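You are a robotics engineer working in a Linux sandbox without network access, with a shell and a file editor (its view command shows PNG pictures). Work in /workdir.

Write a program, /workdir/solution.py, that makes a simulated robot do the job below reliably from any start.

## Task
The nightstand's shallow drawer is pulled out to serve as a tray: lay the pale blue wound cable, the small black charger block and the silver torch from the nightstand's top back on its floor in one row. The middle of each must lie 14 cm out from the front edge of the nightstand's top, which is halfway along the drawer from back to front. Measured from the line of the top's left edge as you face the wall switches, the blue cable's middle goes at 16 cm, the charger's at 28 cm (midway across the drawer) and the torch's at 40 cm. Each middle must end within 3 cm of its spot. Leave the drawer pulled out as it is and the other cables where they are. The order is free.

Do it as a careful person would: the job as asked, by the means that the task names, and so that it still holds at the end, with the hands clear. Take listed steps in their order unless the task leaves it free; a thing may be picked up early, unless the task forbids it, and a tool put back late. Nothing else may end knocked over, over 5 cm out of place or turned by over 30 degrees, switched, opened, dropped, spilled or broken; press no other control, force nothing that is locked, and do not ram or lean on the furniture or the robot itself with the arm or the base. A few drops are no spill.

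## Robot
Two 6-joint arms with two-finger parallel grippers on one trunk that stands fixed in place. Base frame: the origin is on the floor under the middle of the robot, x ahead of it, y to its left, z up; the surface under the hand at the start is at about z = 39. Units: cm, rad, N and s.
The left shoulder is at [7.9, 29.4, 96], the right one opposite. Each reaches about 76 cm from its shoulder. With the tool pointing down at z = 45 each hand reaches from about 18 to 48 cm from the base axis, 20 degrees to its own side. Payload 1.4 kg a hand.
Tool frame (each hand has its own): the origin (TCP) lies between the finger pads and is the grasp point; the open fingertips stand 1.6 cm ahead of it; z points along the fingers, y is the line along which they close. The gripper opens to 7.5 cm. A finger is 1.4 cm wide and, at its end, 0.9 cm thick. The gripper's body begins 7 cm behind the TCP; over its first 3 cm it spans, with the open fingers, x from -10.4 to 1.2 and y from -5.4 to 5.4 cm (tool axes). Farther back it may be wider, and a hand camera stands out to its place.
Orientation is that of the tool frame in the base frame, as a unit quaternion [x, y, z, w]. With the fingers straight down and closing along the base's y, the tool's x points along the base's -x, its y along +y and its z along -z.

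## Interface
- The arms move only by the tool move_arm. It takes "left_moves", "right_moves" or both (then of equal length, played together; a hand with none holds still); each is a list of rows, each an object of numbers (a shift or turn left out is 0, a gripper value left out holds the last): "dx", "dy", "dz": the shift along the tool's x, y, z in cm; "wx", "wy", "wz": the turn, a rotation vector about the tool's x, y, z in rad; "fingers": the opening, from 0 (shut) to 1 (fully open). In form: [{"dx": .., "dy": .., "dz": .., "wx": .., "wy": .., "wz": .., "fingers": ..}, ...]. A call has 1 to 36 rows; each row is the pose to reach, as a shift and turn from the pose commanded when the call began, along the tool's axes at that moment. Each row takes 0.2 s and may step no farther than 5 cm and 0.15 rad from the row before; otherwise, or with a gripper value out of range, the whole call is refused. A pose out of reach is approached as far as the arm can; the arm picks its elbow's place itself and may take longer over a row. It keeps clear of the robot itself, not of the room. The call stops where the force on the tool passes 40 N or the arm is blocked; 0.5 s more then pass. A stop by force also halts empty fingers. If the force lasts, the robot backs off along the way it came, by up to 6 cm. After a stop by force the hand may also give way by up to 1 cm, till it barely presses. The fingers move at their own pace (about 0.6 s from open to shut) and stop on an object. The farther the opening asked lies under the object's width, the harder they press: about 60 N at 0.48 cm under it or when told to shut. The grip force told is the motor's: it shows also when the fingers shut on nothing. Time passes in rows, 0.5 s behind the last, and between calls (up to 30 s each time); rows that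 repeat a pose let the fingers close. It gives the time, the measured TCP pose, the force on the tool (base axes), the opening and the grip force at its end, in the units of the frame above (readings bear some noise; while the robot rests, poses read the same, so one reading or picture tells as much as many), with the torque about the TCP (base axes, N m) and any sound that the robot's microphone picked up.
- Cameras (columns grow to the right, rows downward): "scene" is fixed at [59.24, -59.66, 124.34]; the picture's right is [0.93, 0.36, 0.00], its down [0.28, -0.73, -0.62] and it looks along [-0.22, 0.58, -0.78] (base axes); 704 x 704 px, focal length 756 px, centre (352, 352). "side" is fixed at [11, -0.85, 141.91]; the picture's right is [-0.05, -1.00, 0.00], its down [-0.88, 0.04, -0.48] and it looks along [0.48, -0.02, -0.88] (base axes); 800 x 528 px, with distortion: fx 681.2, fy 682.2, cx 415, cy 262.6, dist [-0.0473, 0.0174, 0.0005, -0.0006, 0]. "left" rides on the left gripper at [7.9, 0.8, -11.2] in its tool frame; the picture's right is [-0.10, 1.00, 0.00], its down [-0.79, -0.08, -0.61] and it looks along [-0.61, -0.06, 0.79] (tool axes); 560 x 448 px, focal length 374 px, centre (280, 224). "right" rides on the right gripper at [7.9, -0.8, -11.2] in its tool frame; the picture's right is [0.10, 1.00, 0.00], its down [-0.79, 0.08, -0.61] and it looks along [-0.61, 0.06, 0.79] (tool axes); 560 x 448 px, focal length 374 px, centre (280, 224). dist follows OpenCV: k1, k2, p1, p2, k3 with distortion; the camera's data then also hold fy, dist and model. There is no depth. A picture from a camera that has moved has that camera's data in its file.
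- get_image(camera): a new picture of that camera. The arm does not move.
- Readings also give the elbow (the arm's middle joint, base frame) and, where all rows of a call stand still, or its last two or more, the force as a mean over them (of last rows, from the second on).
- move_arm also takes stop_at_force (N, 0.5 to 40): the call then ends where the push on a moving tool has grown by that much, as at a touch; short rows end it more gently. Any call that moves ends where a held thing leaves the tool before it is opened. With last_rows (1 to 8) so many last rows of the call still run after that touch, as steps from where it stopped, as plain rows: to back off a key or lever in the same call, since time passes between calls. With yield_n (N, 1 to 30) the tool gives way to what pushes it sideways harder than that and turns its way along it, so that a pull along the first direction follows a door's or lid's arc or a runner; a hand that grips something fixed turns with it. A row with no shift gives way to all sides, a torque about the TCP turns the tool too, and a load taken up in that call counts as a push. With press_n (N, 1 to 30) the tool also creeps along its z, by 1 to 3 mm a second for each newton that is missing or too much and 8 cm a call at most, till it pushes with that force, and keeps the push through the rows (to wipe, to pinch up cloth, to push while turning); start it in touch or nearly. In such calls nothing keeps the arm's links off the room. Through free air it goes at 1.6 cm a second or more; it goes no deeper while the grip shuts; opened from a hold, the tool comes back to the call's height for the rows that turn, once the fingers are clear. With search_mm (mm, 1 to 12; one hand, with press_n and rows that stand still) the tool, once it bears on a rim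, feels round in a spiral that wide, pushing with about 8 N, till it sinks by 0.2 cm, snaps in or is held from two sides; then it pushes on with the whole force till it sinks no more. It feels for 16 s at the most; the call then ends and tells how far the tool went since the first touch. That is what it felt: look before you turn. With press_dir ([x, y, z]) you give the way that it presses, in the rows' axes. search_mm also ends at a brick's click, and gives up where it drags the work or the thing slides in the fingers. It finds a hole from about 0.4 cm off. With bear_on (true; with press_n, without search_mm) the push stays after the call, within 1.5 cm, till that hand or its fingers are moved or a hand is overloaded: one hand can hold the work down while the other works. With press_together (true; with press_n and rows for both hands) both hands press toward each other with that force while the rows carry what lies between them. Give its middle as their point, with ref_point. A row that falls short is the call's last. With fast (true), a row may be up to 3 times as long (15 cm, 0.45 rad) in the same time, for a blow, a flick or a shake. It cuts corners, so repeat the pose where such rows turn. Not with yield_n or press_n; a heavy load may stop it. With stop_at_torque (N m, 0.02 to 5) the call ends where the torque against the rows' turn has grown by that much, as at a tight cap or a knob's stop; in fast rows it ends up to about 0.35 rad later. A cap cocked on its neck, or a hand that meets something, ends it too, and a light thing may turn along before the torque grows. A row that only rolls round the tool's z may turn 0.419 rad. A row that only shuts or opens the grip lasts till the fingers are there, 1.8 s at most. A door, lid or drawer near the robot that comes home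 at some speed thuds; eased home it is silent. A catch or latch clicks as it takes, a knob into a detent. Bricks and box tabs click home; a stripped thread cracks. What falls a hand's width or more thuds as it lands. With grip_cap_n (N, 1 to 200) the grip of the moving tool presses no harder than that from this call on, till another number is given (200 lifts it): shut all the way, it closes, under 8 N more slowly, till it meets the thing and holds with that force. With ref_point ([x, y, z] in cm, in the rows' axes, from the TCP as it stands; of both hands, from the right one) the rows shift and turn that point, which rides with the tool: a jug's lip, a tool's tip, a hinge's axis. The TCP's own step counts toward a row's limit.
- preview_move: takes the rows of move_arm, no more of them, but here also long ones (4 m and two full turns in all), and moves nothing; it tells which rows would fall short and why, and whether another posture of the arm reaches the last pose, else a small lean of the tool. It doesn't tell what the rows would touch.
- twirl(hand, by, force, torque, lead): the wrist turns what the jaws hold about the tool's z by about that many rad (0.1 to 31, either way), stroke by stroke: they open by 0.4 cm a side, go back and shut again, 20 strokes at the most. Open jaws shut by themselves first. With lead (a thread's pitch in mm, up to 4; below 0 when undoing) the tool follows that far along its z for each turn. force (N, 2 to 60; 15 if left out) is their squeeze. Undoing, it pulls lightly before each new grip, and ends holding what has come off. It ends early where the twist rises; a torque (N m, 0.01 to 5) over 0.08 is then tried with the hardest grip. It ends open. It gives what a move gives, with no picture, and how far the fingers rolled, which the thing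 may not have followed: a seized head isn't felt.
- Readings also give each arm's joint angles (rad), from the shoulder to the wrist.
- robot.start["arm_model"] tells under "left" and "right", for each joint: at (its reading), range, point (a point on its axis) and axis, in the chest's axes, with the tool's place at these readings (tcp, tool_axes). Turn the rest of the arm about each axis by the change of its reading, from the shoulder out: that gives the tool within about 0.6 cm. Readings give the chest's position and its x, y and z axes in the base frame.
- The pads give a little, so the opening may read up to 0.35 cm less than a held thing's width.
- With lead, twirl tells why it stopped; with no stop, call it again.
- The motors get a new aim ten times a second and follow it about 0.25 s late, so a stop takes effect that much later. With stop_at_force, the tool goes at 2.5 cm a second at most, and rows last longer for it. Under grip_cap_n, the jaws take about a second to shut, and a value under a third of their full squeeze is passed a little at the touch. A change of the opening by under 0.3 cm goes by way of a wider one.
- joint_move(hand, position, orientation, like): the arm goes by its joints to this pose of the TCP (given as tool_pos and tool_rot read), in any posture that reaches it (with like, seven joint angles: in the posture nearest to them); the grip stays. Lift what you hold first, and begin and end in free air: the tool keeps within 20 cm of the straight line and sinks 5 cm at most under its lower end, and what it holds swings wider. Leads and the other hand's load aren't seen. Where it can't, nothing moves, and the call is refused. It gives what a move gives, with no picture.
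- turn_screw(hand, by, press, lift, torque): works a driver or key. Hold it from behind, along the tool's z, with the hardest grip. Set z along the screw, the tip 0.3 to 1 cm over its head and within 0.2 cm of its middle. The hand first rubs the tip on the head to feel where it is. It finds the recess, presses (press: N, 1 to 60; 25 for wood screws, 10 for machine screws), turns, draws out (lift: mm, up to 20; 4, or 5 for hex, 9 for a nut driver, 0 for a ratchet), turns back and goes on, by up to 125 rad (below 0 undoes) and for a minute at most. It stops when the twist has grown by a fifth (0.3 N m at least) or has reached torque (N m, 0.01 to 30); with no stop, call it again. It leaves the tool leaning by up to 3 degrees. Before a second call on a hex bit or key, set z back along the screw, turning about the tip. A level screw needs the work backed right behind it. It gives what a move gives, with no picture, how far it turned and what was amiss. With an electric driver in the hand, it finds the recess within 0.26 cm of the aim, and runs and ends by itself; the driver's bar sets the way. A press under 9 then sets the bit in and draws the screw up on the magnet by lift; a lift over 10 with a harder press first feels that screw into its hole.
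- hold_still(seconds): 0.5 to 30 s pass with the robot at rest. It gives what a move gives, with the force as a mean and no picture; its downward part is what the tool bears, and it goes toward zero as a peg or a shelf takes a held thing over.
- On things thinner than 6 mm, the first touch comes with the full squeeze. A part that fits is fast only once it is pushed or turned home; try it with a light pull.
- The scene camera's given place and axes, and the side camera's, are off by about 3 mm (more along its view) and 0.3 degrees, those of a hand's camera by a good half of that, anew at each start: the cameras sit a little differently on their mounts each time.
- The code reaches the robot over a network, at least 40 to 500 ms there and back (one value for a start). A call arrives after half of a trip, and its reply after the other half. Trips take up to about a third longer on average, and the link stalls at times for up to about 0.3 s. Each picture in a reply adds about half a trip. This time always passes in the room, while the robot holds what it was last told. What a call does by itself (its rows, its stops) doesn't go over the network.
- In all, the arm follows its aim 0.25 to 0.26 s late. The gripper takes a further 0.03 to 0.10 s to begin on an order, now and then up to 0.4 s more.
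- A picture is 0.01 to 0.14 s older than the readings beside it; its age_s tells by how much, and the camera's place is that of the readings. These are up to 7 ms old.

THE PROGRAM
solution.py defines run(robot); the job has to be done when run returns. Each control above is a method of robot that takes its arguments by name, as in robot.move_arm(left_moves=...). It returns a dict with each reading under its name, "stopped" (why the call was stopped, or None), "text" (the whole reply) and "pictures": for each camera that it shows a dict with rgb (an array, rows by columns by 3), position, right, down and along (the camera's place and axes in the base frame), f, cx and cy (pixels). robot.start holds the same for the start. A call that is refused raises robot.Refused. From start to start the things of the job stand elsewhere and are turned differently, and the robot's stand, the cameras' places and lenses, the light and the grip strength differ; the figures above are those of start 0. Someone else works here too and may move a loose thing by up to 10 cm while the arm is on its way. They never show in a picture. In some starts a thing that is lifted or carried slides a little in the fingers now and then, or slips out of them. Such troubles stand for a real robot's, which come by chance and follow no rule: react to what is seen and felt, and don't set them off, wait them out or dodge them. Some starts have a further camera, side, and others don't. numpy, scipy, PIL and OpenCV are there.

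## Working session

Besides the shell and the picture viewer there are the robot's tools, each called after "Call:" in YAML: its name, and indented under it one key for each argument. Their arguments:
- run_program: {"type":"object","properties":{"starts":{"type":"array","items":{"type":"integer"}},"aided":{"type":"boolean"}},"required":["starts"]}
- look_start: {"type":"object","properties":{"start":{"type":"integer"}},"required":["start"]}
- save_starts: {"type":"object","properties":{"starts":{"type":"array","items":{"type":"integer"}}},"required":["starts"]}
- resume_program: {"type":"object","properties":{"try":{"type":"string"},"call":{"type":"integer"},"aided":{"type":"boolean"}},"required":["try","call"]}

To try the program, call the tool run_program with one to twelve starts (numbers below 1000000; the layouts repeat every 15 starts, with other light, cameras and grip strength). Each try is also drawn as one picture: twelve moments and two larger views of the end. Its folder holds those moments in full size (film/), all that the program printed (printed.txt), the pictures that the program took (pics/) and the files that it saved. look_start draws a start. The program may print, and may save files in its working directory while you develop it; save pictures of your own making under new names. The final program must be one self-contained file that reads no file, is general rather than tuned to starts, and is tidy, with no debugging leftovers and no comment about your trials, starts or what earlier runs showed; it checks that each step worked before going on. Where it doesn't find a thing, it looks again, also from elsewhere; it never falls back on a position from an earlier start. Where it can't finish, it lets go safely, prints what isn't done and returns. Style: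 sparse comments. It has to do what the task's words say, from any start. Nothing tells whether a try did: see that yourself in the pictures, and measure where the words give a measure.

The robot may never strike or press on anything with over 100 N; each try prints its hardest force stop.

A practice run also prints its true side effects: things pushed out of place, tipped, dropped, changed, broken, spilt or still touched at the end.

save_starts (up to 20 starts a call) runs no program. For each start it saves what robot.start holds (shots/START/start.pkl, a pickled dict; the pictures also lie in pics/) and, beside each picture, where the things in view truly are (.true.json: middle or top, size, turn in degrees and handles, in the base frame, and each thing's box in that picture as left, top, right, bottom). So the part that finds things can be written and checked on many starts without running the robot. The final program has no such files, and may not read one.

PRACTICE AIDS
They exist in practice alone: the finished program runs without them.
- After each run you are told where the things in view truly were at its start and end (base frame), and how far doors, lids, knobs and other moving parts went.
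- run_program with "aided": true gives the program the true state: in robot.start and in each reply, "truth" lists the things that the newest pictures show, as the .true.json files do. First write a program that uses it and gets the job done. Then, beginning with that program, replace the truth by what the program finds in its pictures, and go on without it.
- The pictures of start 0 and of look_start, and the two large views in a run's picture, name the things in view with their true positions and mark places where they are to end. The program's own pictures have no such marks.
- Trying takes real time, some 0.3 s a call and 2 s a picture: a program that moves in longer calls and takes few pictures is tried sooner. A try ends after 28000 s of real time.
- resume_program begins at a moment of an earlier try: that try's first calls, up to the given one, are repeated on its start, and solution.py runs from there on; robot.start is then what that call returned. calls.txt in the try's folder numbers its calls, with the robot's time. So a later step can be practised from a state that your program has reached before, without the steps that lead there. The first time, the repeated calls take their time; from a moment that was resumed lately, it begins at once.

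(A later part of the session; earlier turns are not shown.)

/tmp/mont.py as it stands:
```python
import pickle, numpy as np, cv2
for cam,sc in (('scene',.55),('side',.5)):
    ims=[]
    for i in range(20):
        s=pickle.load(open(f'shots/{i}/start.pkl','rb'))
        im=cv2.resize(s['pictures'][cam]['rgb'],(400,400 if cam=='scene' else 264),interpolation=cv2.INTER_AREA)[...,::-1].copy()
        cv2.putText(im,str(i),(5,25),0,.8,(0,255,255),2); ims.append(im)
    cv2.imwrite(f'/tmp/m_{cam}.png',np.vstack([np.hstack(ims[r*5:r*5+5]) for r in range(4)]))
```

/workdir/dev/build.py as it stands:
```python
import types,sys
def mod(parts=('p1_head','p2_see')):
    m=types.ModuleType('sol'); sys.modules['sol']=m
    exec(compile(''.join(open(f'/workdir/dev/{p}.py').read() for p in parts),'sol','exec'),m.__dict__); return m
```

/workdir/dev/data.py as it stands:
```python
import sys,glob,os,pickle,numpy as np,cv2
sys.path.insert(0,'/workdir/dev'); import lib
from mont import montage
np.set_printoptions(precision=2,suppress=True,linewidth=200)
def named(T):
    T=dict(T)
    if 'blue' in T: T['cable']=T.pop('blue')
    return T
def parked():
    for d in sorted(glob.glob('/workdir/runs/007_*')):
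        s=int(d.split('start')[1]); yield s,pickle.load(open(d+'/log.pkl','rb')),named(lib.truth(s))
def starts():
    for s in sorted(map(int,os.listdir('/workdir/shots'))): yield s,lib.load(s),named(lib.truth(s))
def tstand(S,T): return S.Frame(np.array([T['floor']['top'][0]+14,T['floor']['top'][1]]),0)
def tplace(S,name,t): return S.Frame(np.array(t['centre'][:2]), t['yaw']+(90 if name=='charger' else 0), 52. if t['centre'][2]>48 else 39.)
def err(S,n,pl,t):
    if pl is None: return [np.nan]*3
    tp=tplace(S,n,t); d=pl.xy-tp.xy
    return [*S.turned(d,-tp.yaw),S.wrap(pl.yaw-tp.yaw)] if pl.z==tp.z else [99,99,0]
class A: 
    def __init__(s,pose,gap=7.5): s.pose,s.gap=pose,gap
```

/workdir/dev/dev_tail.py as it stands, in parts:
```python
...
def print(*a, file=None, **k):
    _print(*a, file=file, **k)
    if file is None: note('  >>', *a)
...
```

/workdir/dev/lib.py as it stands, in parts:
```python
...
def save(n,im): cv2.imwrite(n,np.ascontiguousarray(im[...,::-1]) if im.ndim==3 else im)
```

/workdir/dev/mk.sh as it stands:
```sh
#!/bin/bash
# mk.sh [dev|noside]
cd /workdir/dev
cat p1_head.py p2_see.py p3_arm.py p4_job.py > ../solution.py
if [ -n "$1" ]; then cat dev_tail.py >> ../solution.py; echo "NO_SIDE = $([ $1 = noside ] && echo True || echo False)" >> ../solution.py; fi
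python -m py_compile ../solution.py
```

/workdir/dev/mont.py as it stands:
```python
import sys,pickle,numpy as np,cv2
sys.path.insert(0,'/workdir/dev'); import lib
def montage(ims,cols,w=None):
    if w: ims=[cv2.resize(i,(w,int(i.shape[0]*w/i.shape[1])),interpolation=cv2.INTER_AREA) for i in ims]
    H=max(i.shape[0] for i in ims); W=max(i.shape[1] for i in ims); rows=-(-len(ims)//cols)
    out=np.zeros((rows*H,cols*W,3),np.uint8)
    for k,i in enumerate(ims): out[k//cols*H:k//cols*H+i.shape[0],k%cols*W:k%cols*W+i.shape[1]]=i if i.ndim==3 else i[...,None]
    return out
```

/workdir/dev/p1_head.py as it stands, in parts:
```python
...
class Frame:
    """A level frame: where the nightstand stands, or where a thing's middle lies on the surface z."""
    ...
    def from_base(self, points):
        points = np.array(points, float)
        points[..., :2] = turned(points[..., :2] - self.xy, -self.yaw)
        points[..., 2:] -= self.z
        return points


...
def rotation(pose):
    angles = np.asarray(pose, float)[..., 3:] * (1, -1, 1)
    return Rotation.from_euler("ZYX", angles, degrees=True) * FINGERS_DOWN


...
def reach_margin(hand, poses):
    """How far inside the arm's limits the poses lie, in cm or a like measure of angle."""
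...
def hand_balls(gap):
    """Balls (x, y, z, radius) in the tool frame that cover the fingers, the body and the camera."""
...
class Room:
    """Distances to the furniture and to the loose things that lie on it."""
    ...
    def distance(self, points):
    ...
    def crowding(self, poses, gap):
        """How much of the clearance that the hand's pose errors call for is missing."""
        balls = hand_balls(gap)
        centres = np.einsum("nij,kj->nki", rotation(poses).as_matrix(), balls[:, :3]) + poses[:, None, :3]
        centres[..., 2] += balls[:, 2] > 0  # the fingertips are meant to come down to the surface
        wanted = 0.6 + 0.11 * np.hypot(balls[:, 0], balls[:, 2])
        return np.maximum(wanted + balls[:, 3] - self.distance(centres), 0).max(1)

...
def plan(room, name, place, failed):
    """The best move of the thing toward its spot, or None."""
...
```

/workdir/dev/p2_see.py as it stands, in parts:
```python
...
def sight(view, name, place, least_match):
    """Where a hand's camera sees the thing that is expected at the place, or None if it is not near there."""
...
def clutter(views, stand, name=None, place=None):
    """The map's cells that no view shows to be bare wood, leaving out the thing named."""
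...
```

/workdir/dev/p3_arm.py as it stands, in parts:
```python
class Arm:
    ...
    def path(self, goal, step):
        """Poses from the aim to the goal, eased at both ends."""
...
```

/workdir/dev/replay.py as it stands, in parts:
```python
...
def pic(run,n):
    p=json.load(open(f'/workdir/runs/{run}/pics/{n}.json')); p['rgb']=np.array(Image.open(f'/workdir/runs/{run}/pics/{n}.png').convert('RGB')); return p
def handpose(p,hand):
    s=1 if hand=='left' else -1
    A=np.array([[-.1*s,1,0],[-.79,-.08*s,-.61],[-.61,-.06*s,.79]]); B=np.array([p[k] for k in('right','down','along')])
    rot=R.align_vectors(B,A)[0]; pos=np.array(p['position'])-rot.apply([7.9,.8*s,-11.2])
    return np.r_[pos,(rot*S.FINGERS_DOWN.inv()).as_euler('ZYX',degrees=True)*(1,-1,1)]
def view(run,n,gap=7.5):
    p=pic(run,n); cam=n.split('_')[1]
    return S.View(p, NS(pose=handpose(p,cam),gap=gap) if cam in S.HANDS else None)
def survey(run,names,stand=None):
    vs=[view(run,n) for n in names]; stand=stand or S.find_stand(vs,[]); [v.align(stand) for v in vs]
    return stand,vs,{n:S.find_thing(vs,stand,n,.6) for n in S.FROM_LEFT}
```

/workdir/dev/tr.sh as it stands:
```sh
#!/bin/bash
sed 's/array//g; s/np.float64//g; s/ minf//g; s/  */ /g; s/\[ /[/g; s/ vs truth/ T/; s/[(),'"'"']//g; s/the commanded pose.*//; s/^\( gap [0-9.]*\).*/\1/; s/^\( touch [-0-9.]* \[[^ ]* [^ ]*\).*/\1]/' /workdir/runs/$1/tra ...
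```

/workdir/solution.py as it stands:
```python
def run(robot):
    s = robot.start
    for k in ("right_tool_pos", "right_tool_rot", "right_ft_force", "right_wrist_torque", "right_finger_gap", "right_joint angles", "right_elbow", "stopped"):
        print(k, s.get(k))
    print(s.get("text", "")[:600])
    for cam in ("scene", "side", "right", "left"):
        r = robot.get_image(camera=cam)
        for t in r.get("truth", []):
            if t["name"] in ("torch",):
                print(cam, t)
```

Call:
resume_program:
  try: "043_start61210"
  call: 45
  aided: true

```text
start 61210: the program ran to its end; ended at 81 s after 4 calls; force stops 1, the hardest at 40 N; side effects: hank was pushed out of place; picture: runs/044_start61210/film.png
truly, at the start (base frame, cm): charger middle [56.7, 7.0, 53.1], turned -90.0 degrees; nightstand drawer top [38.0, 0.1, 39.0], turned -90.0 degrees; torch middle [69.7, -26.1, 54.2], turned 0.0 degrees; wound cable middle [57.4, 19.6, 52.9], turned -10.0 degrees; wound cable middle [60.4, -7.1, 53.4], turned -139.0 degrees; small plug middle [61.8, 0.4, 52.3], turned 123.0 degrees; wound cable middle [46.8, -17.9, 40.1], turned -90.0 degrees; nightstand drawer middle [40.0, 0.1, 41.9], slid to 30.0 (shut 0.0, open 30.0); wide plug middle [73.3, -13.2, 52.4], turned -171.0 degrees; handset middle [36.4, -57.7, 60.6], turned -90.0 degrees
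truly, at the end (base frame, cm): charger middle [56.7, 7.0, 53.1], turned -90.0 degrees; nightstand drawer top [38.0, 0.1, 39.0], turned -90.0 degrees; torch middle [58.9, -15.4, 53.7], turned 31.0 degrees; wound cable middle [57.4, 19.6, 52.9], turned -10.0 degrees; wound cable middle [59.7, -1.4, 53.4], turned 143.0 degrees; small plug middle [61.8, 0.4, 52.3], turned 123.0 degrees; wound cable middle [46.8, -17.9, 40.1], turned -90.0 degrees; wide plug middle [73.3, -13.2, 52.4], turned -171.0 degrees; nightstand drawer middle [40.0, 0.1, 41.9], slid to 30.0 (shut 0.0, open 30.0); charging cable middle [80.0, 3.0, 52.3]; telephone line middle [66.9, -47.9, 54.4]; telephone line middle [92.7, -29.4, 51.7]; telephone line bundle middle [90.3, -33.7, 49.5], turned -107.0 degrees
truly, parts that move: nightstand drawer slides from 0 (shut) to 300 (open) mm: 300 at the start, 300 to 300 on the way, 300 at the end; star key slides from 0 (shut) to 2 (open) mm: -0 at the start, -0 to -0 on the way, -0 at the end; zero key slides from 0 (shut) to 2 (open) mm: -0 at the start, -0 to -0 on the way, -0 at the end; hash key slides from 0 (shut) to 2 (open) mm: -0 at the start, -0 to -0 on the way, -0 at the end; seven key slides from 0 (shut) to 2 (open) mm: -0 at the start, -0 to -0 on the way, -0 at the end; eight key slides from 0 (shut) to 2 (open) mm: -0 at the start, -0 to -0 on the way, -0 at the end; nine key slides from 0 (shut) to 2 (open) mm: -0 at the start, -0 to -0 on the way, -0 at the end; four key slides from 0 (shut) to 2 (open) mm: -0 at the start, -0 to -0 on the way, -0 at the end
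right_tool_pos [54.89, -10.31, 53.46]
right_tool_rot [-0.275, 0.808, 0.314, 0.416]
right_ft_force [-0.2, -1.3, 2.6]
right_wrist_torque [-0.03, 0.15, -0.01]
right_finger_gap 0.0
right_joint angles [0.19, 1.703, 0.0, 1.295, -0.801, 0.892, -0.106]
right_elbow [33.95, -24.73, 92.53]
stopped None
time: 79.0
left_tool_pos: [0.4, 61.63, 86.12]
left_tool_rot: [0.766, -0.643, -0.002, -0.002]
left_ft_force: [0.6, 0.3, -0.7]
left_wrist_torque: [-0.03, -0.02, -0.02]
left_finger_gap: 7.52
left_finger_force: 0.0
left_joint angles: [-1.745, 0.436, 0.0, 1.773, 0.927, 1.571, 0.0]
left_elbow: [3.81, 42.85, 120.01]
right_tool_pos: [54.89, -10.31, 53.46]
right_tool_rot: [-0.275, 0.808, 0.314, 0.416]
right_ft_force: [-0.2, -1.3, 2.6]
right_wrist_torque: [-0.03, 0.15, -0.01]
right_finger_gap: 0.0
right_finger_force: 39.0
right_joint angles: [0.19, 1.703, 0.0, 1.295, -0.801, 0.892, -0.106]
right_elbow: 
scene {'name': 'torch', 'centre': [58.9, -15.4, 53.7], 'size': [16.7, 4.4, 4.4], 'yaw': 31.0, 'tilt': 108, 'foot_top_z': [50.3, 57.2], 'handles': [[57.1, -17.0, 53.8]]}
side {'name': 'torch', 'centre': [58.9, -15.4, 53.7], 'size': [16.7, 4.4, 4.4], 'yaw': 31.0, 'tilt': 108, 'foot_top_z': [50.3, 57.2], 'handles': [[57.1, -17.0, 53.8]]}
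right {'name': 'torch', 'centre': [58.9, -15.4, 53.7], 'size': [16.7, 4.4, 4.4], 'yaw': 31.0, 'tilt': 108, 'foot_top_z': [50.3, 57.2], 'handles': [[57.1, -17.0, 53.8]]}
left {'name': 'torch', 'centre': [58.9, -15.4, 53.7], 'size': [16.7, 4.4, 4.4], 'yaw': 31.0, 'tilt': 108, 'foot_top_z': [50.3, 57.2], 'handles': [[57.1, -17.0, 53.8]]}
```

```bash
cd /workdir; dev/mk.sh; md5sum solution.py; cat dev/replay.py; cat runs/043_start61210/pics/028_right.json; cat runs/043_start61210/pics/018_scene.json
```

```text
393f2156797ba8579c8a14eba92e933d  solution.py
import sys, json, glob, numpy as np, cv2
sys.path.insert(0,'/workdir')
import solution as S
from PIL import Image
from types import SimpleNamespace as NS
from scipy.spatial.transform import Rotation as R
def pic(run,n):
    p=json.load(open(f'/workdir/runs/{run}/pics/{n}.json')); p['rgb']=np.array(Image.open(f'/workdir/runs/{run}/pics/{n}.png').convert('RGB')); return p
def handpose(p,hand):
    s=1 if hand=='left' else -1
    A=np.array([[-.1*s,1,0],[-.79,-.08*s,-.61],[-.61,-.06*s,.79]]); B=np.array([p[k] for k in('right','down','along')])
    rot=R.align_vectors(B,A)[0]; pos=np.array(p['position'])-rot.apply([7.9,.8*s,-11.2])
    return np.r_[pos,(rot*S.FINGERS_DOWN.inv()).as_euler('ZYX',degrees=True)*(1,-1,1)]
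def view(run,n,gap=7.5):
    p=pic(run,n); cam=n.split('_')[1]
    return S.View(p, NS(pose=handpose(p,cam),gap=gap) if cam in S.HANDS else None)
def survey(run,names,stand=None):
    vs=[view(run,n) for n in names]; stand=stand or S.find_stand(vs,[]); [v.align(stand) for v in vs]
    return stand,vs,{n:S.find_thing(vs,stand,n,.6) for n in S.FROM_LEFT}
{"position": [55.02, -27.56, 58.86], "right": [-0.148, 0.9794, 0.1376], "down": [-0.0221, -0.1424, 0.9896], "along": [0.9887, 0.1434, 0.0428], "f": 374.0, "cx": 280.0, "cy": 224.0, "age_s": 0.046}{"position": [72.2, 63.14, 113.33], "right": [-0.9226, 0.3857, 0.0], "down": [0.2246, 0.5373, -0.813], "along": [-0.3136, -0.75, -0.5823], "f": 691.8, "cx": 352.0, "cy": 352.0, "age_s": 0.062}
```

```bash
cd /workdir/dev; cat > t_61210.py <<'EOF'
from replay import *
np.set_printoptions(precision=1, suppress=True)
run='043_start61210'
stand,vs,pl=survey(run,['006_scene','007_side'])
print('stand',stand, pl['torch'])
for names,hands in ((['018_scene','019_side'],['025_right','028_right']),(['085_scene','086_side'],['091_right','094_right']),(['134_scene','135_side'],['140_right','143_right'])):
    _,vs,pl=survey(run,names,stand)
    p=pl['torch']; print(names,p)
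    room=S.Room(stand,S.clutter(vs,stand,'torch',p))
    m=S.plan(room,'torch',p,[])
    print(' grasp',m.grasp.hand,m.grasp.pose,m.grasp.gap,'rel',m.release,m.cost,'point',p.from_base(m.grasp.pose[:2]))
    print(' crowd',room.crowding(m.release[None],m.grasp.gap),'margin',S.reach_margin('right',m.release[None]))
    balls=S.hand_balls(3.4); c=S.rotation(m.release).apply(balls[:,:3])+m.release[:3]
    d=room.distance(c)-balls[:,3]
    for i in np.argsort(d)[:6]: print('  ',balls[i],stand.from_base(c[i]),round(d[i],2))
    seen=p
    for h in hands:
        v=view(run,h); seen=S.sight(v,'torch',S.Frame(seen.xy,seen.yaw,p.z),0.3)
        print('  sight',handpose(pic(run,h),'right'),seen)
        if seen is None: break
EOF
python t_61210.py
```

```text
stand Frame(xy=array([52.,  1.]), yaw=np.float64(-0.028862022516139757), z=0.0) Frame(xy=array([ 69.8, -25.3]), yaw=np.float64(-176.38583311289574), z=52.0)
['018_scene', '019_side'] Frame(xy=array([ 69.8, -25.3]), yaw=np.float64(-176.43343820668304), z=52.0)
 grasp right [ 69.9 -24.9  54.7 -11.4  52.   21. ] 7.2 rel [34.  -5.  41.7 68.6 52.  21. ] 57.207325900417786 point [-0.1 -0.4]
 crowd [1.] margin [1.3]
   [ 0.3 -2.1  0.8  0.5] [-16.   -5.6  40.5] 1.04
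   [  8.3  -0.8 -12.    1.7] [-18.3 -20.6  41.9] 1.19
   [  8.3   0.8 -12.    1.7] [-19.8 -20.4  42.2] 1.41
   [-0.6 -2.1  0.6  0.5] [-15.8  -5.3  41.4] 1.87
   [0.3 2.1 0.8 0.5] [-20.2  -5.3  41.5] 1.99
   [ 0.2 -2.2 -1.   0.6] [-15.8  -7.1  41.6] 2.05
  sight [ 70.1 -24.8  61.4 -11.1  52.6  20.7] Frame(xy=array([ 66.7, -26. ]), yaw=np.float64(-181.99320191667044), z=np.float64(52.05159187343883))
  sight [ 68.6 -25.5  58.9 -11.6  52.3  20.9] Frame(xy=array([ 64.4, -26.2]), yaw=np.float64(-177.0048552880456), z=np.float64(51.833463696760035))
['085_scene', '086_side'] Frame(xy=array([ 70. , -24.1]), yaw=np.float64(5.980681230227333), z=52.0)
 grasp right [ 66.2 -24.5  53.9   6.   44.    0. ] 6.6 rel [36.5 -6.2 40.9 56.  44.   0. ] 16.246154327687634 point [-3.9 -0. ]
 crowd [0.] margin [1.5]
   [0.3 2.1 0.8 0.5] [-17.1  -5.7  40.1] 0.6
   [ 0.3 -2.1  0.8  0.5] [-13.5  -8.2  40.1] 0.6
   [-0.6  2.1  0.6  0.5] [-16.8  -5.3  40.9] 1.37
   [-0.6 -2.1  0.6  0.5] [-13.2  -7.7  40.9] 1.37
   [ 0.2  2.2 -1.   0.6] [-17.8  -6.7  41.5] 1.87
   [ 0.2 -2.2 -1.   0.6] [-14.1  -9.2  41.5] 1.87
  sight [ 66.  -24.5  60.4   5.9  43.8   0.2] Frame(xy=array([ 70.6, -24.6]), yaw=np.float64(7.539235590612622), z=np.float64(52.82162985782887))
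  sight [ 66.8 -25.1  58.2   5.8  44.8   0. ] Frame(xy=array([ 70.7, -24.6]), yaw=np.float64(7.745344514233292), z=np.float64(52.74629713612211))
['134_scene', '135_side'] Frame(xy=array([40. , -3.8]), yaw=np.float64(54.25513877356849), z=39.0)
 grasp right [37.8 -6.9 40.9 54.3  8.   0. ] 6.6 rel [ 35.2 -13.   40.9  44.3   8.    0. ] 10.146205912812464 point [-3.9 -0. ]
 crowd [0.] margin [3.2]
   [0.3 2.1 0.8 0.5] [-18.4 -12.6  40.1] 0.6
   [ 0.3 -2.1  0.8  0.5] [-15.4 -15.7  40.1] 0.6
   [-0.6  2.1  0.6  0.5] [-17.8 -12.   40.4] 0.92
   [-0.6 -2.1  0.6  0.5] [-14.8 -15.1  40.4] 0.92
   [ 0.2  2.2 -1.   0.6] [-18.6 -12.7  41.9] 2.29
   [ 0.2 -2.2 -1.   0.6] [-15.5 -15.8  41.9] 2.29
  sight [38.1 -6.7 47.3 54.   8.4 -0.6] Frame(xy=array([40.2, -3. ]), yaw=np.float64(57.00802647165649), z=np.float64(38.97204610275687))
  sight [38.3 -6.4 45.  54.1  8.6 -0.5] Frame(xy=array([40. , -2.8]), yaw=np.float64(57.49347093583262), z=np.float64(38.98119253107235))
```

```bash
cd /workdir/runs; for r in 043_start61209 043_start82509 043_start82507 042_start61207 043_start61210 042_start50022; do echo "== $r"; cat $r/printed.txt | grep -v ^Done | cut -c1-70; awk '{printf "%s", ($4=="move_arm"?"m":$4=="joint_move"?"J":$4=="get_image"?"i":"[H"$1"@"$2"]")}' $r/calls.txt; echo; ls $r/pics | grep png | tr '\n' ' ' | sed 's/.png//g'; echo; done; cat /workdir/dev/t_find.py | head -60; ls /workdir/shots | wc -l
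```

```text
== 043_start61209
The torch does not lie as the survey showed.
The left arm was stopped: stopped in row 4 (left hand): the held thing
The fingers got no firm hold of the cable.
mJmJiiJmmimmimmmmmmmmmmmmmmmmmmmmmmmmmmmmmmmmmmmJiiJmmimmimmmmmmmmmmmmmmmmmmmmmmmmmmmmmmJiiJmmimmmJiiJmmimmimmmmmmmmmmmmmmmmmmmmmmmmmmmmmmmmJiiJmmimmimmmmmmmmmmmmm[H164@248.3]mmmmJiiJmmimmimmmmmmmmmmmmmmmmmmmmmmmmmmmmmmmmJii
000_left 000_right 000_scene 000_side 006_scene 007_side 012_right 016_right 062_scene 063_side 069_right 072_right 110_scene 111_side 116_right 122_scene 123_side 128_left 131_left 169_scene 170_side 174_left 178_left 200_scene 201_side 205_left 208_left 245_scene 246_side 
== 043_start82509
The left arm was stopped: stopped in row 4 (left hand): the held thing
The fingers got no firm hold of the cable.
mJmJiiJmmimmimmmmmmmmmmmmmmmmmmmmmmmmmmmmmJiiJmmimmimmmmmmmmmmmmmmmmmmmmmmmmmmmmmmmmJiiJmmimmimmmmmmmmmmmmmmmmmmmmmmmmmmmmmmmmJiiJmmimmimmmmmmmmmmmmmm[H151@232.8]mmmmJiiJmmimmimmmmmmmmmmmmmmmmmmmmmmmmmmmmmmmmJii
000_left 000_right 000_scene 000_side 006_scene 007_side 012_right 016_right 055_scene 056_side 062_right 065_right 106_scene 107_side 112_left 115_left 154_scene 155_side 159_left 163_left 186_scene 187_side 191_left 194_left 232_scene 233_side 
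== 043_start82507
The torch does not lie as the survey showed.
The left arm was stopped: stopped in row 5 (left hand): the held thing
mJmJiiJmmimmimmmmmmmmmmmmmmmmmmmmmmmmmmmmmmJiiJmmimmmJiiJmmimmimmmmmmmmmmmmmmmmmmmmmmmmmmmmmmmJiiJmmimmimmmmmmmmmmmmmmmmmmmmmmmmmmmmJiiJmmimmimmmmmmmmmmmmmm[H157@261.1]mmmmmmmmmmmmmmmmmmmmJii
000_left 000_right 000_scene 000_side 006_scene 007_side 012_right 016_right 056_scene 057_side 063_right 069_scene 070_side 076_right 079_right 119_scene 120_side 125_left 128_left 162_scene 163_side 167_left 171_left 212_scene 213_side 
== 042_start61207
The torch does not lie as the survey showed.
The left arm was stopped: stopped in row 8 (left hand): the held thing
mJmJiiJmmimmmJiiJmmimmimmmmmmmmmmmmmmmmmmmmmmmmmmmmmmmmJiiJmmimmimmmmmmmmmmmmmmmmmmmmmmmmmmmmmmJiiJmmimmimmmmmmmmmmmmmmmmmmmmmmmmmmmmmmmmJiiJmmimmimmmmmmmmmmmmmm[H162@245.0]mmmmmmmmmmmmmmmmmmmmJii
000_left 000_right 000_scene 000_side 006_scene 007_side 012_right 019_scene 020_side 025_right 029_right 071_scene 072_side 077_right 081_right 119_scene 120_side 125_left 128_left 167_scene 168_side 172_left 176_left 217_scene 218_side 
== 043_start61210
The torch does not lie as the survey showed.
The right arm was stopped: stopped in row 3 (right hand): the force on
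The way is blocked: the torch goes back.
The left arm was stopped: stopped in row 9 (left hand): the held thing
mJmJiiJmmimmJiiJmmimmimmmmmmmmmmmmmmmmmmmmmmmm[H47@86.7]mmmmmmmmmmmmmmmmmmJiiJmmimmimmmmmmmmmmmmmmmmmmmmmmmmmmmmmmmmJiiJmmimmimmmmmmmmmmmmmmmmmmmmmmmmmmmmmJiiJmmimmimmmmmmmmmmmmmmmmmmm[H176@302.6]mmmmJiiJmmmimmimmmmmmmmmmmmmmmmmmmmmmmmmmmmmmmJiiJmmimmimmmmmmmmmmmmmmmmmmmmmmmmmmmmmmmmmmmJii
000_left 000_right 000_scene 000_side 006_scene 007_side 013_right 018_scene 019_side 025_right 028_right 085_scene 086_side 091_right 094_right 134_scene 135_side 140_right 143_right 177_scene 178_side 182_left 186_left 214_scene 215_side 220_left 224_left 260_scene 261_side 265_left 268_left 308_scene 309_side 
== 042_start50022
The torch does not lie as the survey showed.
The fingers got no firm hold of the torch.
The right arm was stopped: stopped in row 1 (right hand): the held thi
The left arm was stopped: stopped in row 4 (left hand): the held thing
mJmJiiJmmimmJiiJmmimmimmmmmmmmmmmmmmmmmmmmmmmmmmmmmJiiJmimimJJmimimJJmmimmimmmmmmmmmmmmmmmmmmmmmmmmmmmmmmmmmmmJiiJmmimmimmmmmmmmmmmmmmmm[H137@232.3]mmmmJiiJmmimmimmmmmmmmmmmmmmmmmmmmmmmmmmmmmmJiiJmmimmimmmmmmmmmmmmmmmmmmmmmmmmmmmmJiiJmmimmimmmmmmmmmmmmmmm[H245@403.0]mmmJiiJmmimmimmmmmmmmmmmmmmmmmmmmmmmmmmmmmmmmmmJii
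000_left 000_right 000_scene 000_side 006_scene 007_side 012_right 018_scene 019_side 024_right 028_right 066_scene 067_side 071_left 073_left 080_right 082_right 090_right 094_right 137_scene 138_side 143_right 146_right 172_scene 173_side 177_right 181_right 216_scene 217_side 221_left 224_left 257_scene 258_side 262_left 265_left 288_scene 289_side 293_left 296_left 334_scene 335_side 
from data import *
import build,time; S=build.mod(); R={}
def ev(s,V,T,st,tagx=''):
    for v in V: v.align(st)
    for tag,vs in (('both',V),('scene',V[:1])):
      for n in S.SHAPES:
        if n not in T: continue
        pl=S.find_thing(vs,st,n); e=err(S,n,pl,T[n]); R.setdefault((tag,n,T[n]['centre'][2]>48),[]).append(e)
        if not(np.hypot(*e[:2])<1.0 and abs(e[2])<25): print(s,tagx,tag,n,np.round(e,1),None if pl is None else np.round([v.match(n,pl,pl.z) for v in vs],2))
for s,L,T in parked(): ev(s,[S.View(e['pic']) for e in L[:2]],T,tstand(S,T))
for s in (3,6,14):
    L=[e for e in pickle.load(open(f'/workdir/runs/004_start{s}/log.pkl','rb')) if e['tag']=='survey']
    for k,(a,b) in enumerate(list(zip(L[::2],L[1::2]))): ev(s,[S.View(a['pic']),S.View(b['pic'])],b['truth'],tstand(S,lib.truth(s)),k)
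for k,a in R.items():
    a=np.array(a); print(k,len(a),'med',np.nanmedian(a,0),'mad',np.nanmedian(abs(a-np.nanmedian(a,0)),0))
100
```

```bash
cd /workdir; dev/mk.sh dev; cat dev/data.py; cat dev/t_find2.py | head -40; cat dev/lib.py | head -40
```

```text
import sys,glob,os,pickle,numpy as np,cv2
sys.path.insert(0,'/workdir/dev'); import lib
from mont import montage
np.set_printoptions(precision=2,suppress=True,linewidth=200)
def named(T):
    T=dict(T)
    if 'blue' in T: T['cable']=T.pop('blue')
    return T
def parked():
    for d in sorted(glob.glob('/workdir/runs/007_*')):
        s=int(d.split('start')[1]); yield s,pickle.load(open(d+'/log.pkl','rb')),named(lib.truth(s))
def starts():
    for s in sorted(map(int,os.listdir('/workdir/shots'))): yield s,lib.load(s),named(lib.truth(s))
def tstand(S,T): return S.Frame(np.array([T['floor']['top'][0]+14,T['floor']['top'][1]]),0)
def tplace(S,name,t): return S.Frame(np.array(t['centre'][:2]), t['yaw']+(90 if name=='charger' else 0), 52. if t['centre'][2]>48 else 39.)
def err(S,n,pl,t):
    if pl is None: return [np.nan]*3
    tp=tplace(S,n,t); d=pl.xy-tp.xy
    return [*S.turned(d,-tp.yaw),S.wrap(pl.yaw-tp.yaw)] if pl.z==tp.z else [99,99,0]
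class A: 
    def __init__(s,pose,gap=7.5): s.pose,s.gap=pose,gap
from data import *
import build,time; S=build.mod(); R={}
from multiprocessing import Pool
def one(s):
    St,T=lib.load(s),named(lib.truth(s)); V=[S.View(St['pictures'][c]) for c in ('scene','side')]
    st=S.find_stand(V,[]); out=[]
    for v in V: v.align(st)
    for n in S.SHAPES:
        if n not in T: continue
        pl=S.find_thing(V,st,n,0.6); e=err(S,n,pl,T[n]); out.append((s,n,e,None if pl is None else np.round([v.match(n,pl,pl.z) for v in V],2)))
    return out
with Pool(2) as p:
    for out in p.imap(one,range(2000,2040)):
        for s,n,e,m in out:
            R.setdefault(n,[]).append(e)
            if not(np.hypot(*e[:2])<1.2 and abs(e[2])<25): print(s,n,np.round(e,1),m)
for k,a in R.items():
    a=np.array(a); print(k,len(a),'med',np.nanmedian(a,0),'mad',np.nanmedian(abs(a-np.nanmedian(a,0)),0))
import pickle, json, glob, numpy as np, cv2
def load(i): return pickle.load(open(f'/workdir/shots/{i}/start.pkl','rb'))
def truth(i):
    seen={}
    for f in glob.glob(f'/workdir/shots/{i}/pics/*.true.json'):
        for t in json.load(open(f))['things']:
            n=t['name']
            if n=='wound cable': n={7.4:'blue',9.6:'white',10.2:'dark'}[t['size'][0]]
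            if n=='nightstand drawer': n='floor' if 'top' in t else 'drawer'
            seen[n]=t
    return seen
def project(p,P):
    P=np.asarray(P,float)-p['position']
    z=P@p['along']; x=P@p['right']/z; y=P@p['down']/z
    if 'dist' in p:
        k1,k2,p1,p2,k3=p['dist']; r=x*x+y*y; g=1+r*(k1+r*(k2+r*k3))
        x,y=x*g+2*p1*x*y+p2*(r+2*x*x), y*g+p1*(r+2*y*y)+2*p2*x*y
    return np.stack([p['f']*x+p['cx'],p.get('fy',p['f'])*y+p['cy']],-1)
def rect(p,z,x0,x1,y0,y1,s=10):
    xs=x1-(np.arange(int((x1-x0)*s))+.5)/s; ys=y1-(np.arange(int((y1-y0)*s))+.5)/s
    X,Y=np.meshgrid(xs,ys,indexing='ij')
    uv=project(p,np.stack([X,Y,np.full_like(X,z)],-1)).astype(np.float32)-.5
    return cv2.remap(p['rgb'],uv[...,0],uv[...,1],cv2.INTER_CUBIC)
def gam(im,g=.6): return (255*(im/255.)**g).astype(np.uint8)
def save(n,im): cv2.imwrite(n,np.ascontiguousarray(im[...,::-1]) if im.ndim==3 else im)
```

Call:
run_program:
  starts: [82509,82507]
  aided: true

```text
start 82509: the program ran to its end; ended at 268 s after 174 calls; force stops 0; side effects: none; picture: runs/045_start82509/film.png
truly, at the start (base frame, cm): charger middle [56.7, 12.0, 53.1], turned -90.0 degrees; nightstand drawer top [38.0, 5.0, 39.0], turned -90.0 degrees; torch middle [62.3, -11.5, 54.2], turned 0.0 degrees; wound cable middle [58.7, 20.9, 52.9], turned 130.0 degrees; wound cable middle [60.4, -2.1, 53.4], turned -139.0 degrees; wound cable middle [46.8, -12.9, 40.1], turned -90.0 degrees; nightstand drawer middle [40.0, 5.0, 41.9], slid to 30.0 (shut 0.0, open 30.0); small plug middle [61.8, 5.3, 52.3], turned 123.0 degrees; nightstand drawer ring middle [20.8, 5.0, 43.5], turned to 0.0 degrees (shut 0.0, open 100.0); wide plug middle [73.3, -8.2, 52.4], turned -171.0 degrees
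truly, at the end (base frame, cm): charger middle [38.3, 5.4, 40.1], turned -140.0 degrees; nightstand drawer top [38.0, 5.0, 39.0], turned -90.0 degrees; torch middle [38.6, -6.5, 41.2], turned 37.0 degrees; wound cable middle [38.2, 17.6, 39.9], turned -128.0 degrees; handset cord middle [12.2, -58.3, 55.9]
truly, parts that move: nightstand drawer slides from 0 (shut) to 300 (open) mm: 300 at the start, 299.9 to 300 on the way, 300 at the end; nightstand drawer ring turns from 0 (shut) to 100 (open) degrees: 0 at the start, 0 to 0 on the way, 0 at the end
Done: the torch lies 0.9 cm from its spot.
Done: the cable lies 0.5 cm from its spot.
Done: the charger lies 0.6 cm from its spot.

start 82507: the program ran to its end; ended at 333 s after 202 calls; force stops 0; side effects: none; picture: runs/045_start82507/film.png
truly, at the start (base frame, cm): charger middle [56.7, 7.0, 53.1], turned -90.0 degrees; nightstand drawer top [38.0, 0.1, 39.0], turned -90.0 degrees; torch middle [66.8, -22.0, 54.2], turned 0.0 degrees; wound cable middle [58.0, 15.2, 52.9], turned 128.0 degrees; wound cable middle [60.4, -7.1, 53.4], turned -139.0 degrees; small plug middle [61.8, 0.4, 52.3], turned 123.0 degrees; wound cable middle [46.8, -17.9, 40.1], turned -90.0 degrees; wide plug middle [73.3, -13.2, 52.4], turned -171.0 degrees; handset middle [36.4, -57.7, 60.6], turned -90.0 degrees; telephone line middle [66.9, -47.9, 54.4]; nightstand drawer middle [40.0, 0.1, 41.9], slid to 30.0 (shut 0.0, open 30.0); nightstand drawer ring middle [20.8, 0.1, 43.5], turned to 0.0 degrees (shut 0.0, open 100.0)
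truly, at the end (base frame, cm): charger middle [37.7, 0.4, 40.1], turned -140.0 degrees; nightstand drawer top [38.0, 0.1, 39.0], turned -90.0 degrees; torch middle [38.5, -11.0, 41.2], turned 30.0 degrees; wound cable middle [37.6, 12.7, 39.9], turned -131.0 degrees; handset cord middle [12.2, -63.3, 55.9]; hash key middle [32.3, -67.8, 58.5], slid to -0.0 (shut 0.0, open 0.2); handset middle [36.4, -57.7, 60.6], turned -90.0 degrees; nine key middle [34.7, -67.8, 58.5], slid to -0.0 (shut 0.0, open 0.2)
truly, parts that move: nightstand drawer slides from 0 (shut) to 300 (open) mm: 300 at the start, 300 to 300 on the way, 300 at the end; nightstand drawer ring turns from 0 (shut) to 100 (open) degrees: 0 at the start, 0 to 0 on the way, 0 at the end; hash key slides from 0 (shut) to 2 (open) mm: -0 at the start, -0 to -0 on the way, -0 at the end; nine key slides from 0 (shut) to 2 (open) mm: -0 at the start, -0 to -0 on the way, -0 at the end; night light switch turns from -4 (shut) to 4 (open) degrees: -4.5 at the start, -4.5 to -4.5 on the way, -4.5 at the end; window bed lamp switch turns from -4 (shut) to 4 (open) degrees: -4.5 at the start, -4.5 to -4.5 on the way, -4.5 at the end; wall bed lamp switch turns from -4 (shut) to 4 (open) degrees: -4.5 at the start, -4.5 to -4.5 on the way, -4.5 at the end; do not disturb switch turns from -4 (shut) to 4 (open) degrees: -4.5 at the start, -4.5 to -4.5 on the way, -4.5 at the end
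The left arm was stopped: stopped in row 6 (left hand): the held thing left the tool; the commanded pose is now the measured one
Done: the torch lies 1.0 cm from its spot.
Done: the cable lies 0.5 cm from its spot.
Done: the charger lies 0.4 cm from its spot.
```

```bash
cd /workdir; dev/mk.sh; md5sum solution.py; dev/tr.sh 045_start82509; dev/tr.sh 045_start82507; cd dev; cat > /tmp/m.py <<'EOF'
import sys; sys.path.insert(0,'/workdir/dev')
from PIL import Image
import numpy as np
def g(p,size): 
    i=Image.open(p).convert('RGB'); return Image.fromarray((255*(np.asarray(i)/255.)**.7).astype('uint8')).resize(size)
R='/workdir/runs/'
ps=['043_start82509/pics/163_left.png','043_start82509/pics/194_left.png','043_start61209/pics/178_left.png','043_start61209/pics/208_left.png','043_start82507/pics/171_left.png','042_start61207/pics/176_left.png']
o=Image.new('RGB',(560*3,448*2))
for k,p in enumerate(ps): o.paste(g(R+p,(560,448)),(560*(k//2),448*(k%2)))
o.save('/tmp/cab.png')
EOF
python /tmp/m.py
```

```text
393f2156797ba8579c8a14eba92e933d  solution.py

#2 survey torch [62.3 -11.7]1 e0.2/1 cable [58.8 20.5]127 e0.5/-3 charg [57. 11.9]-0 e0.3/-0 D [38.0 5.0 39.0]
 plan torch r [59.4 -11.8 54.  1.  32.  0. ] 5.8 [37.1 -3.5 41.  51. ] 12 #3 sight [-0.1 0.2] -4 -0.5 T [-0.1 -0. ] -3; #4 sight [-0.  0.2] 0 -0.6 T [-0.1 0.2] -3; touch -0.68 [0.4 0.1]; gap 2.91; carry 2.91 z 55; carry 2.91 z 59; carry 2.91 z 61; carry 2.9 z 44; carry 2.9 z 44; touch 0.04 [0.5 0.5]; gap 5.77;
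#6 survey torch [39.4 -0.7]55 m6.6 e0.4/2 cable [58.8 20.5]128 e0.4/-2 charg [56.9 11.9]0 e0.2/0 D [38.0 5.0 39.0]
 plan torch r [38.3 -2.3 41.  54.5 16.  0. ] 6.6 [37.4 -8.3 41.  34.5] 12 #7 sight [0.  0.4] -4 -0.7 T [0. 0.] -2; #8 sight [0.3 0.2] 0 -0.7 T [0.4 0.2] -2; touch -0.29 [0.1 0.2]; gap 2.92; carry 2.92 z 43; carry 2.92 z 46; touch -0.22 [0.3 0.2]; gap 6.59;
#10 survey torch [38.9 -6.6]37 m0.8 e0.3/0 cable [58.8 20.5]128 e0.4/-2 charg [56.9 11.9]-1 e0.3/-1 D [38.0 5.0 39.0]
 plan cable l [58.1 20.4 54.3 -43.  28.  -4. ] 7.5 [38.3 16.3 41.3 47. ] 4
 plan charger l [55.4 11.9 54.  -0.7 24.  0. ] 6.8 [37.3 6.  41.  -50.7] 2 #11 sight [-0.  -0.2] 2 0.2 T [0.2 -0.3] 1; #12 sight [-0. -0.] -1 0.1 T [0.2 -0.4] 0; touch -0.08 [0.3 -0.1]; gap 3.48; carry 3.48 z 57; carry 3.48 z 60; carry 3.48 z 60; carry 3.48 z 45; touch 0.03 [0. -0.1]; gap 6.8;
#14 survey torch [38.9 -6.6]37 m0.9 e0.3/-0 cable [58.9 20.4]129 e0.5/-1 charg [38.5 5.3]-53 m0.6 e0.2/-3 D [38.0 5.0 39.0]
 plan cable l [58.2 20.3 54.3 -42.3 28.  -4. ] 7.5 [38.3 16.3 41.3 47.7] 4 #15 sight [-0.4 0.3] -2 0.2 T [0.1 0.1] -3; #16 sight [0. 0.] 0 0.2 T [0.1 0.1] -3; touch -0.12 [0.4 0.]; gap 2.63; carry 2.63 z 57; carry 2.63 z 60; carry 2.63 z 60; carry 2.63 z 45; touch -0.15 [0. -0.]; gap 7.5;
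#18 survey torch [38.9 -6.6]38 m0.9 e0.4/1 cable [38.5 17.2]-130 m0.5 e0.4/-2 charg [38.6 5.3]-52 m0.6 e0.3/-2 D [38.0 5.0 39.0]
 >> Done: the torch lies 0.9 cm from its spot.
 >> Done: the cable lies 0.5 cm from its spot.
 >> Done: the charger lies 0.6 cm from its spot.


#2 survey torch [66.6 -22. ]1 e0.2/1 cable [57.9 15. ]127 e0.3/-1 charg [56.7 7.2]2 e0.3/2 D [38.0 0.1 39.0]
 plan torch r [63.6 -22.1 54.  1.2 36.  0. ] 6.6 [36.1 -6.3 41.  61.2] 13 #3 sight [0.8 0.1] 0 0.6 T [0.6 0.1] 1; #4 sight [0. -0.] 0 0.5 T [0.6 0.1] 1; touch 0.96 [-0.7 -0.1]; gap 2.92; carry 2.92 z 56; carry 2.92 z 61; carry 2.92 z 44; touch 0.57 [0.3 0.3]; gap 6.64;
#6 survey torch [38.9 -4. ]61 m7.8 e0.1/2 cable [57.9 15. ]125 e0.2/-3 charg [56.7 7.2]2 e0.2/2 D [38.0 0.1 39.0]
 plan torch r [37.4 -6.5 40.9 60.7 8.  0. ] 6.6 [35.8 -13.2 40.9 30.7] 6 #7 sight [1.7 1.3] -1 0.0 T [1.6 1.3] 0; #8 sight [-0.  -0.1] 1 0.0 T [1.6 1.3] 1; touch -0.16 [0.1 0.1]; gap 2.91; carry 2.91 z 43; carry 2.91 z 46; touch -0.17 [0.2 -0.]; gap 6.64;
#10 survey torch None cable [57.9 14.9]127 e0.3/-1 charg [56.7 7.2]3 e0.2/3 D [38.0 0.1 39.0]
#16 surveyT torch [38.3 -10.9]31 m1.1 e0.2/1 cable [58. 15.2]125 e0.1/-3 charg [56.8 7.2]1 e0.2/1 D [38.0 0.1 39.0]
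 plan cable l [57.3 15.1 54.3 -45.8 28.  -4. ] 7.5 [37.8 11.8 41.3 44.2] 4
 plan charger l [55.  7.2 54.  1.5 32.  0. ] 6.0 [36.8 1.8 41.  -58.5] 4 #17 sight [-0.4 -0. ] -1 -0.0 T [-0.4 -0.1] -4; #18 sight [0.6 -0.1] 0 -0.5 T [0.2 -0.2] -4; touch -0.6 [0.1 -0.2];
 >> The left arm was stopped: stopped in row 6 left hand: the held thing left the tool;  gap 2.67; carry 2.67 z 57; carry 2.67 z 60; carry 2.67 z 60; carry 2.67 z 45; touch -0.19 [0.3 -0.2]; gap 7.5;
#20 survey torch None cable [37.5 12.5]-134 m0.3 e0.2/-3 charg [56.7 7.2]3 e0.2/3 D [38.0 0.1 39.0]
#26 surveyT torch [38.3 -10.9]31 m1.1 e0.2/1 cable [37.5 12.7]-134 m0.4 e0.1/-3 charg [56.7 7.2]1 e0.2/1 D [38.0 0.1 39.0]
 plan charger l [55.1 7.2 54.  0.5 28.  0. ] 6.8 [36.6 1.6 41.  -49.5] 3 #27 sight [0.3 -0.5] -2 -0.7 T [0.3 -0.3] -1; #28 sight [-0.1 -0. ] 1 -0.5 T [0.1 -0.3] 0; touch -0.31 [0.1 -0.1]; gap 3.51; carry 3.51 z 56; carry 3.51 z 60; carry 3.51 z 60; carry 3.51 z 45; touch -0.22 [0.1 -0.1]; gap 6.79;
#30 survey torch [38.2 -10.9]33 m1.0 e0.3/3 cable [37.4 12.6]-133 m0.5 e0.2/-2 charg [37.6 0.7]-50 m0.4 e0.4/0 D [38.0 0.1 39.0]
 >> Done: the torch lies 1.0 cm from its spot.
 >> Done: the cable lies 0.5 cm from its spot.
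 >> Done: the charger lies 0.4 cm from its spot.
```

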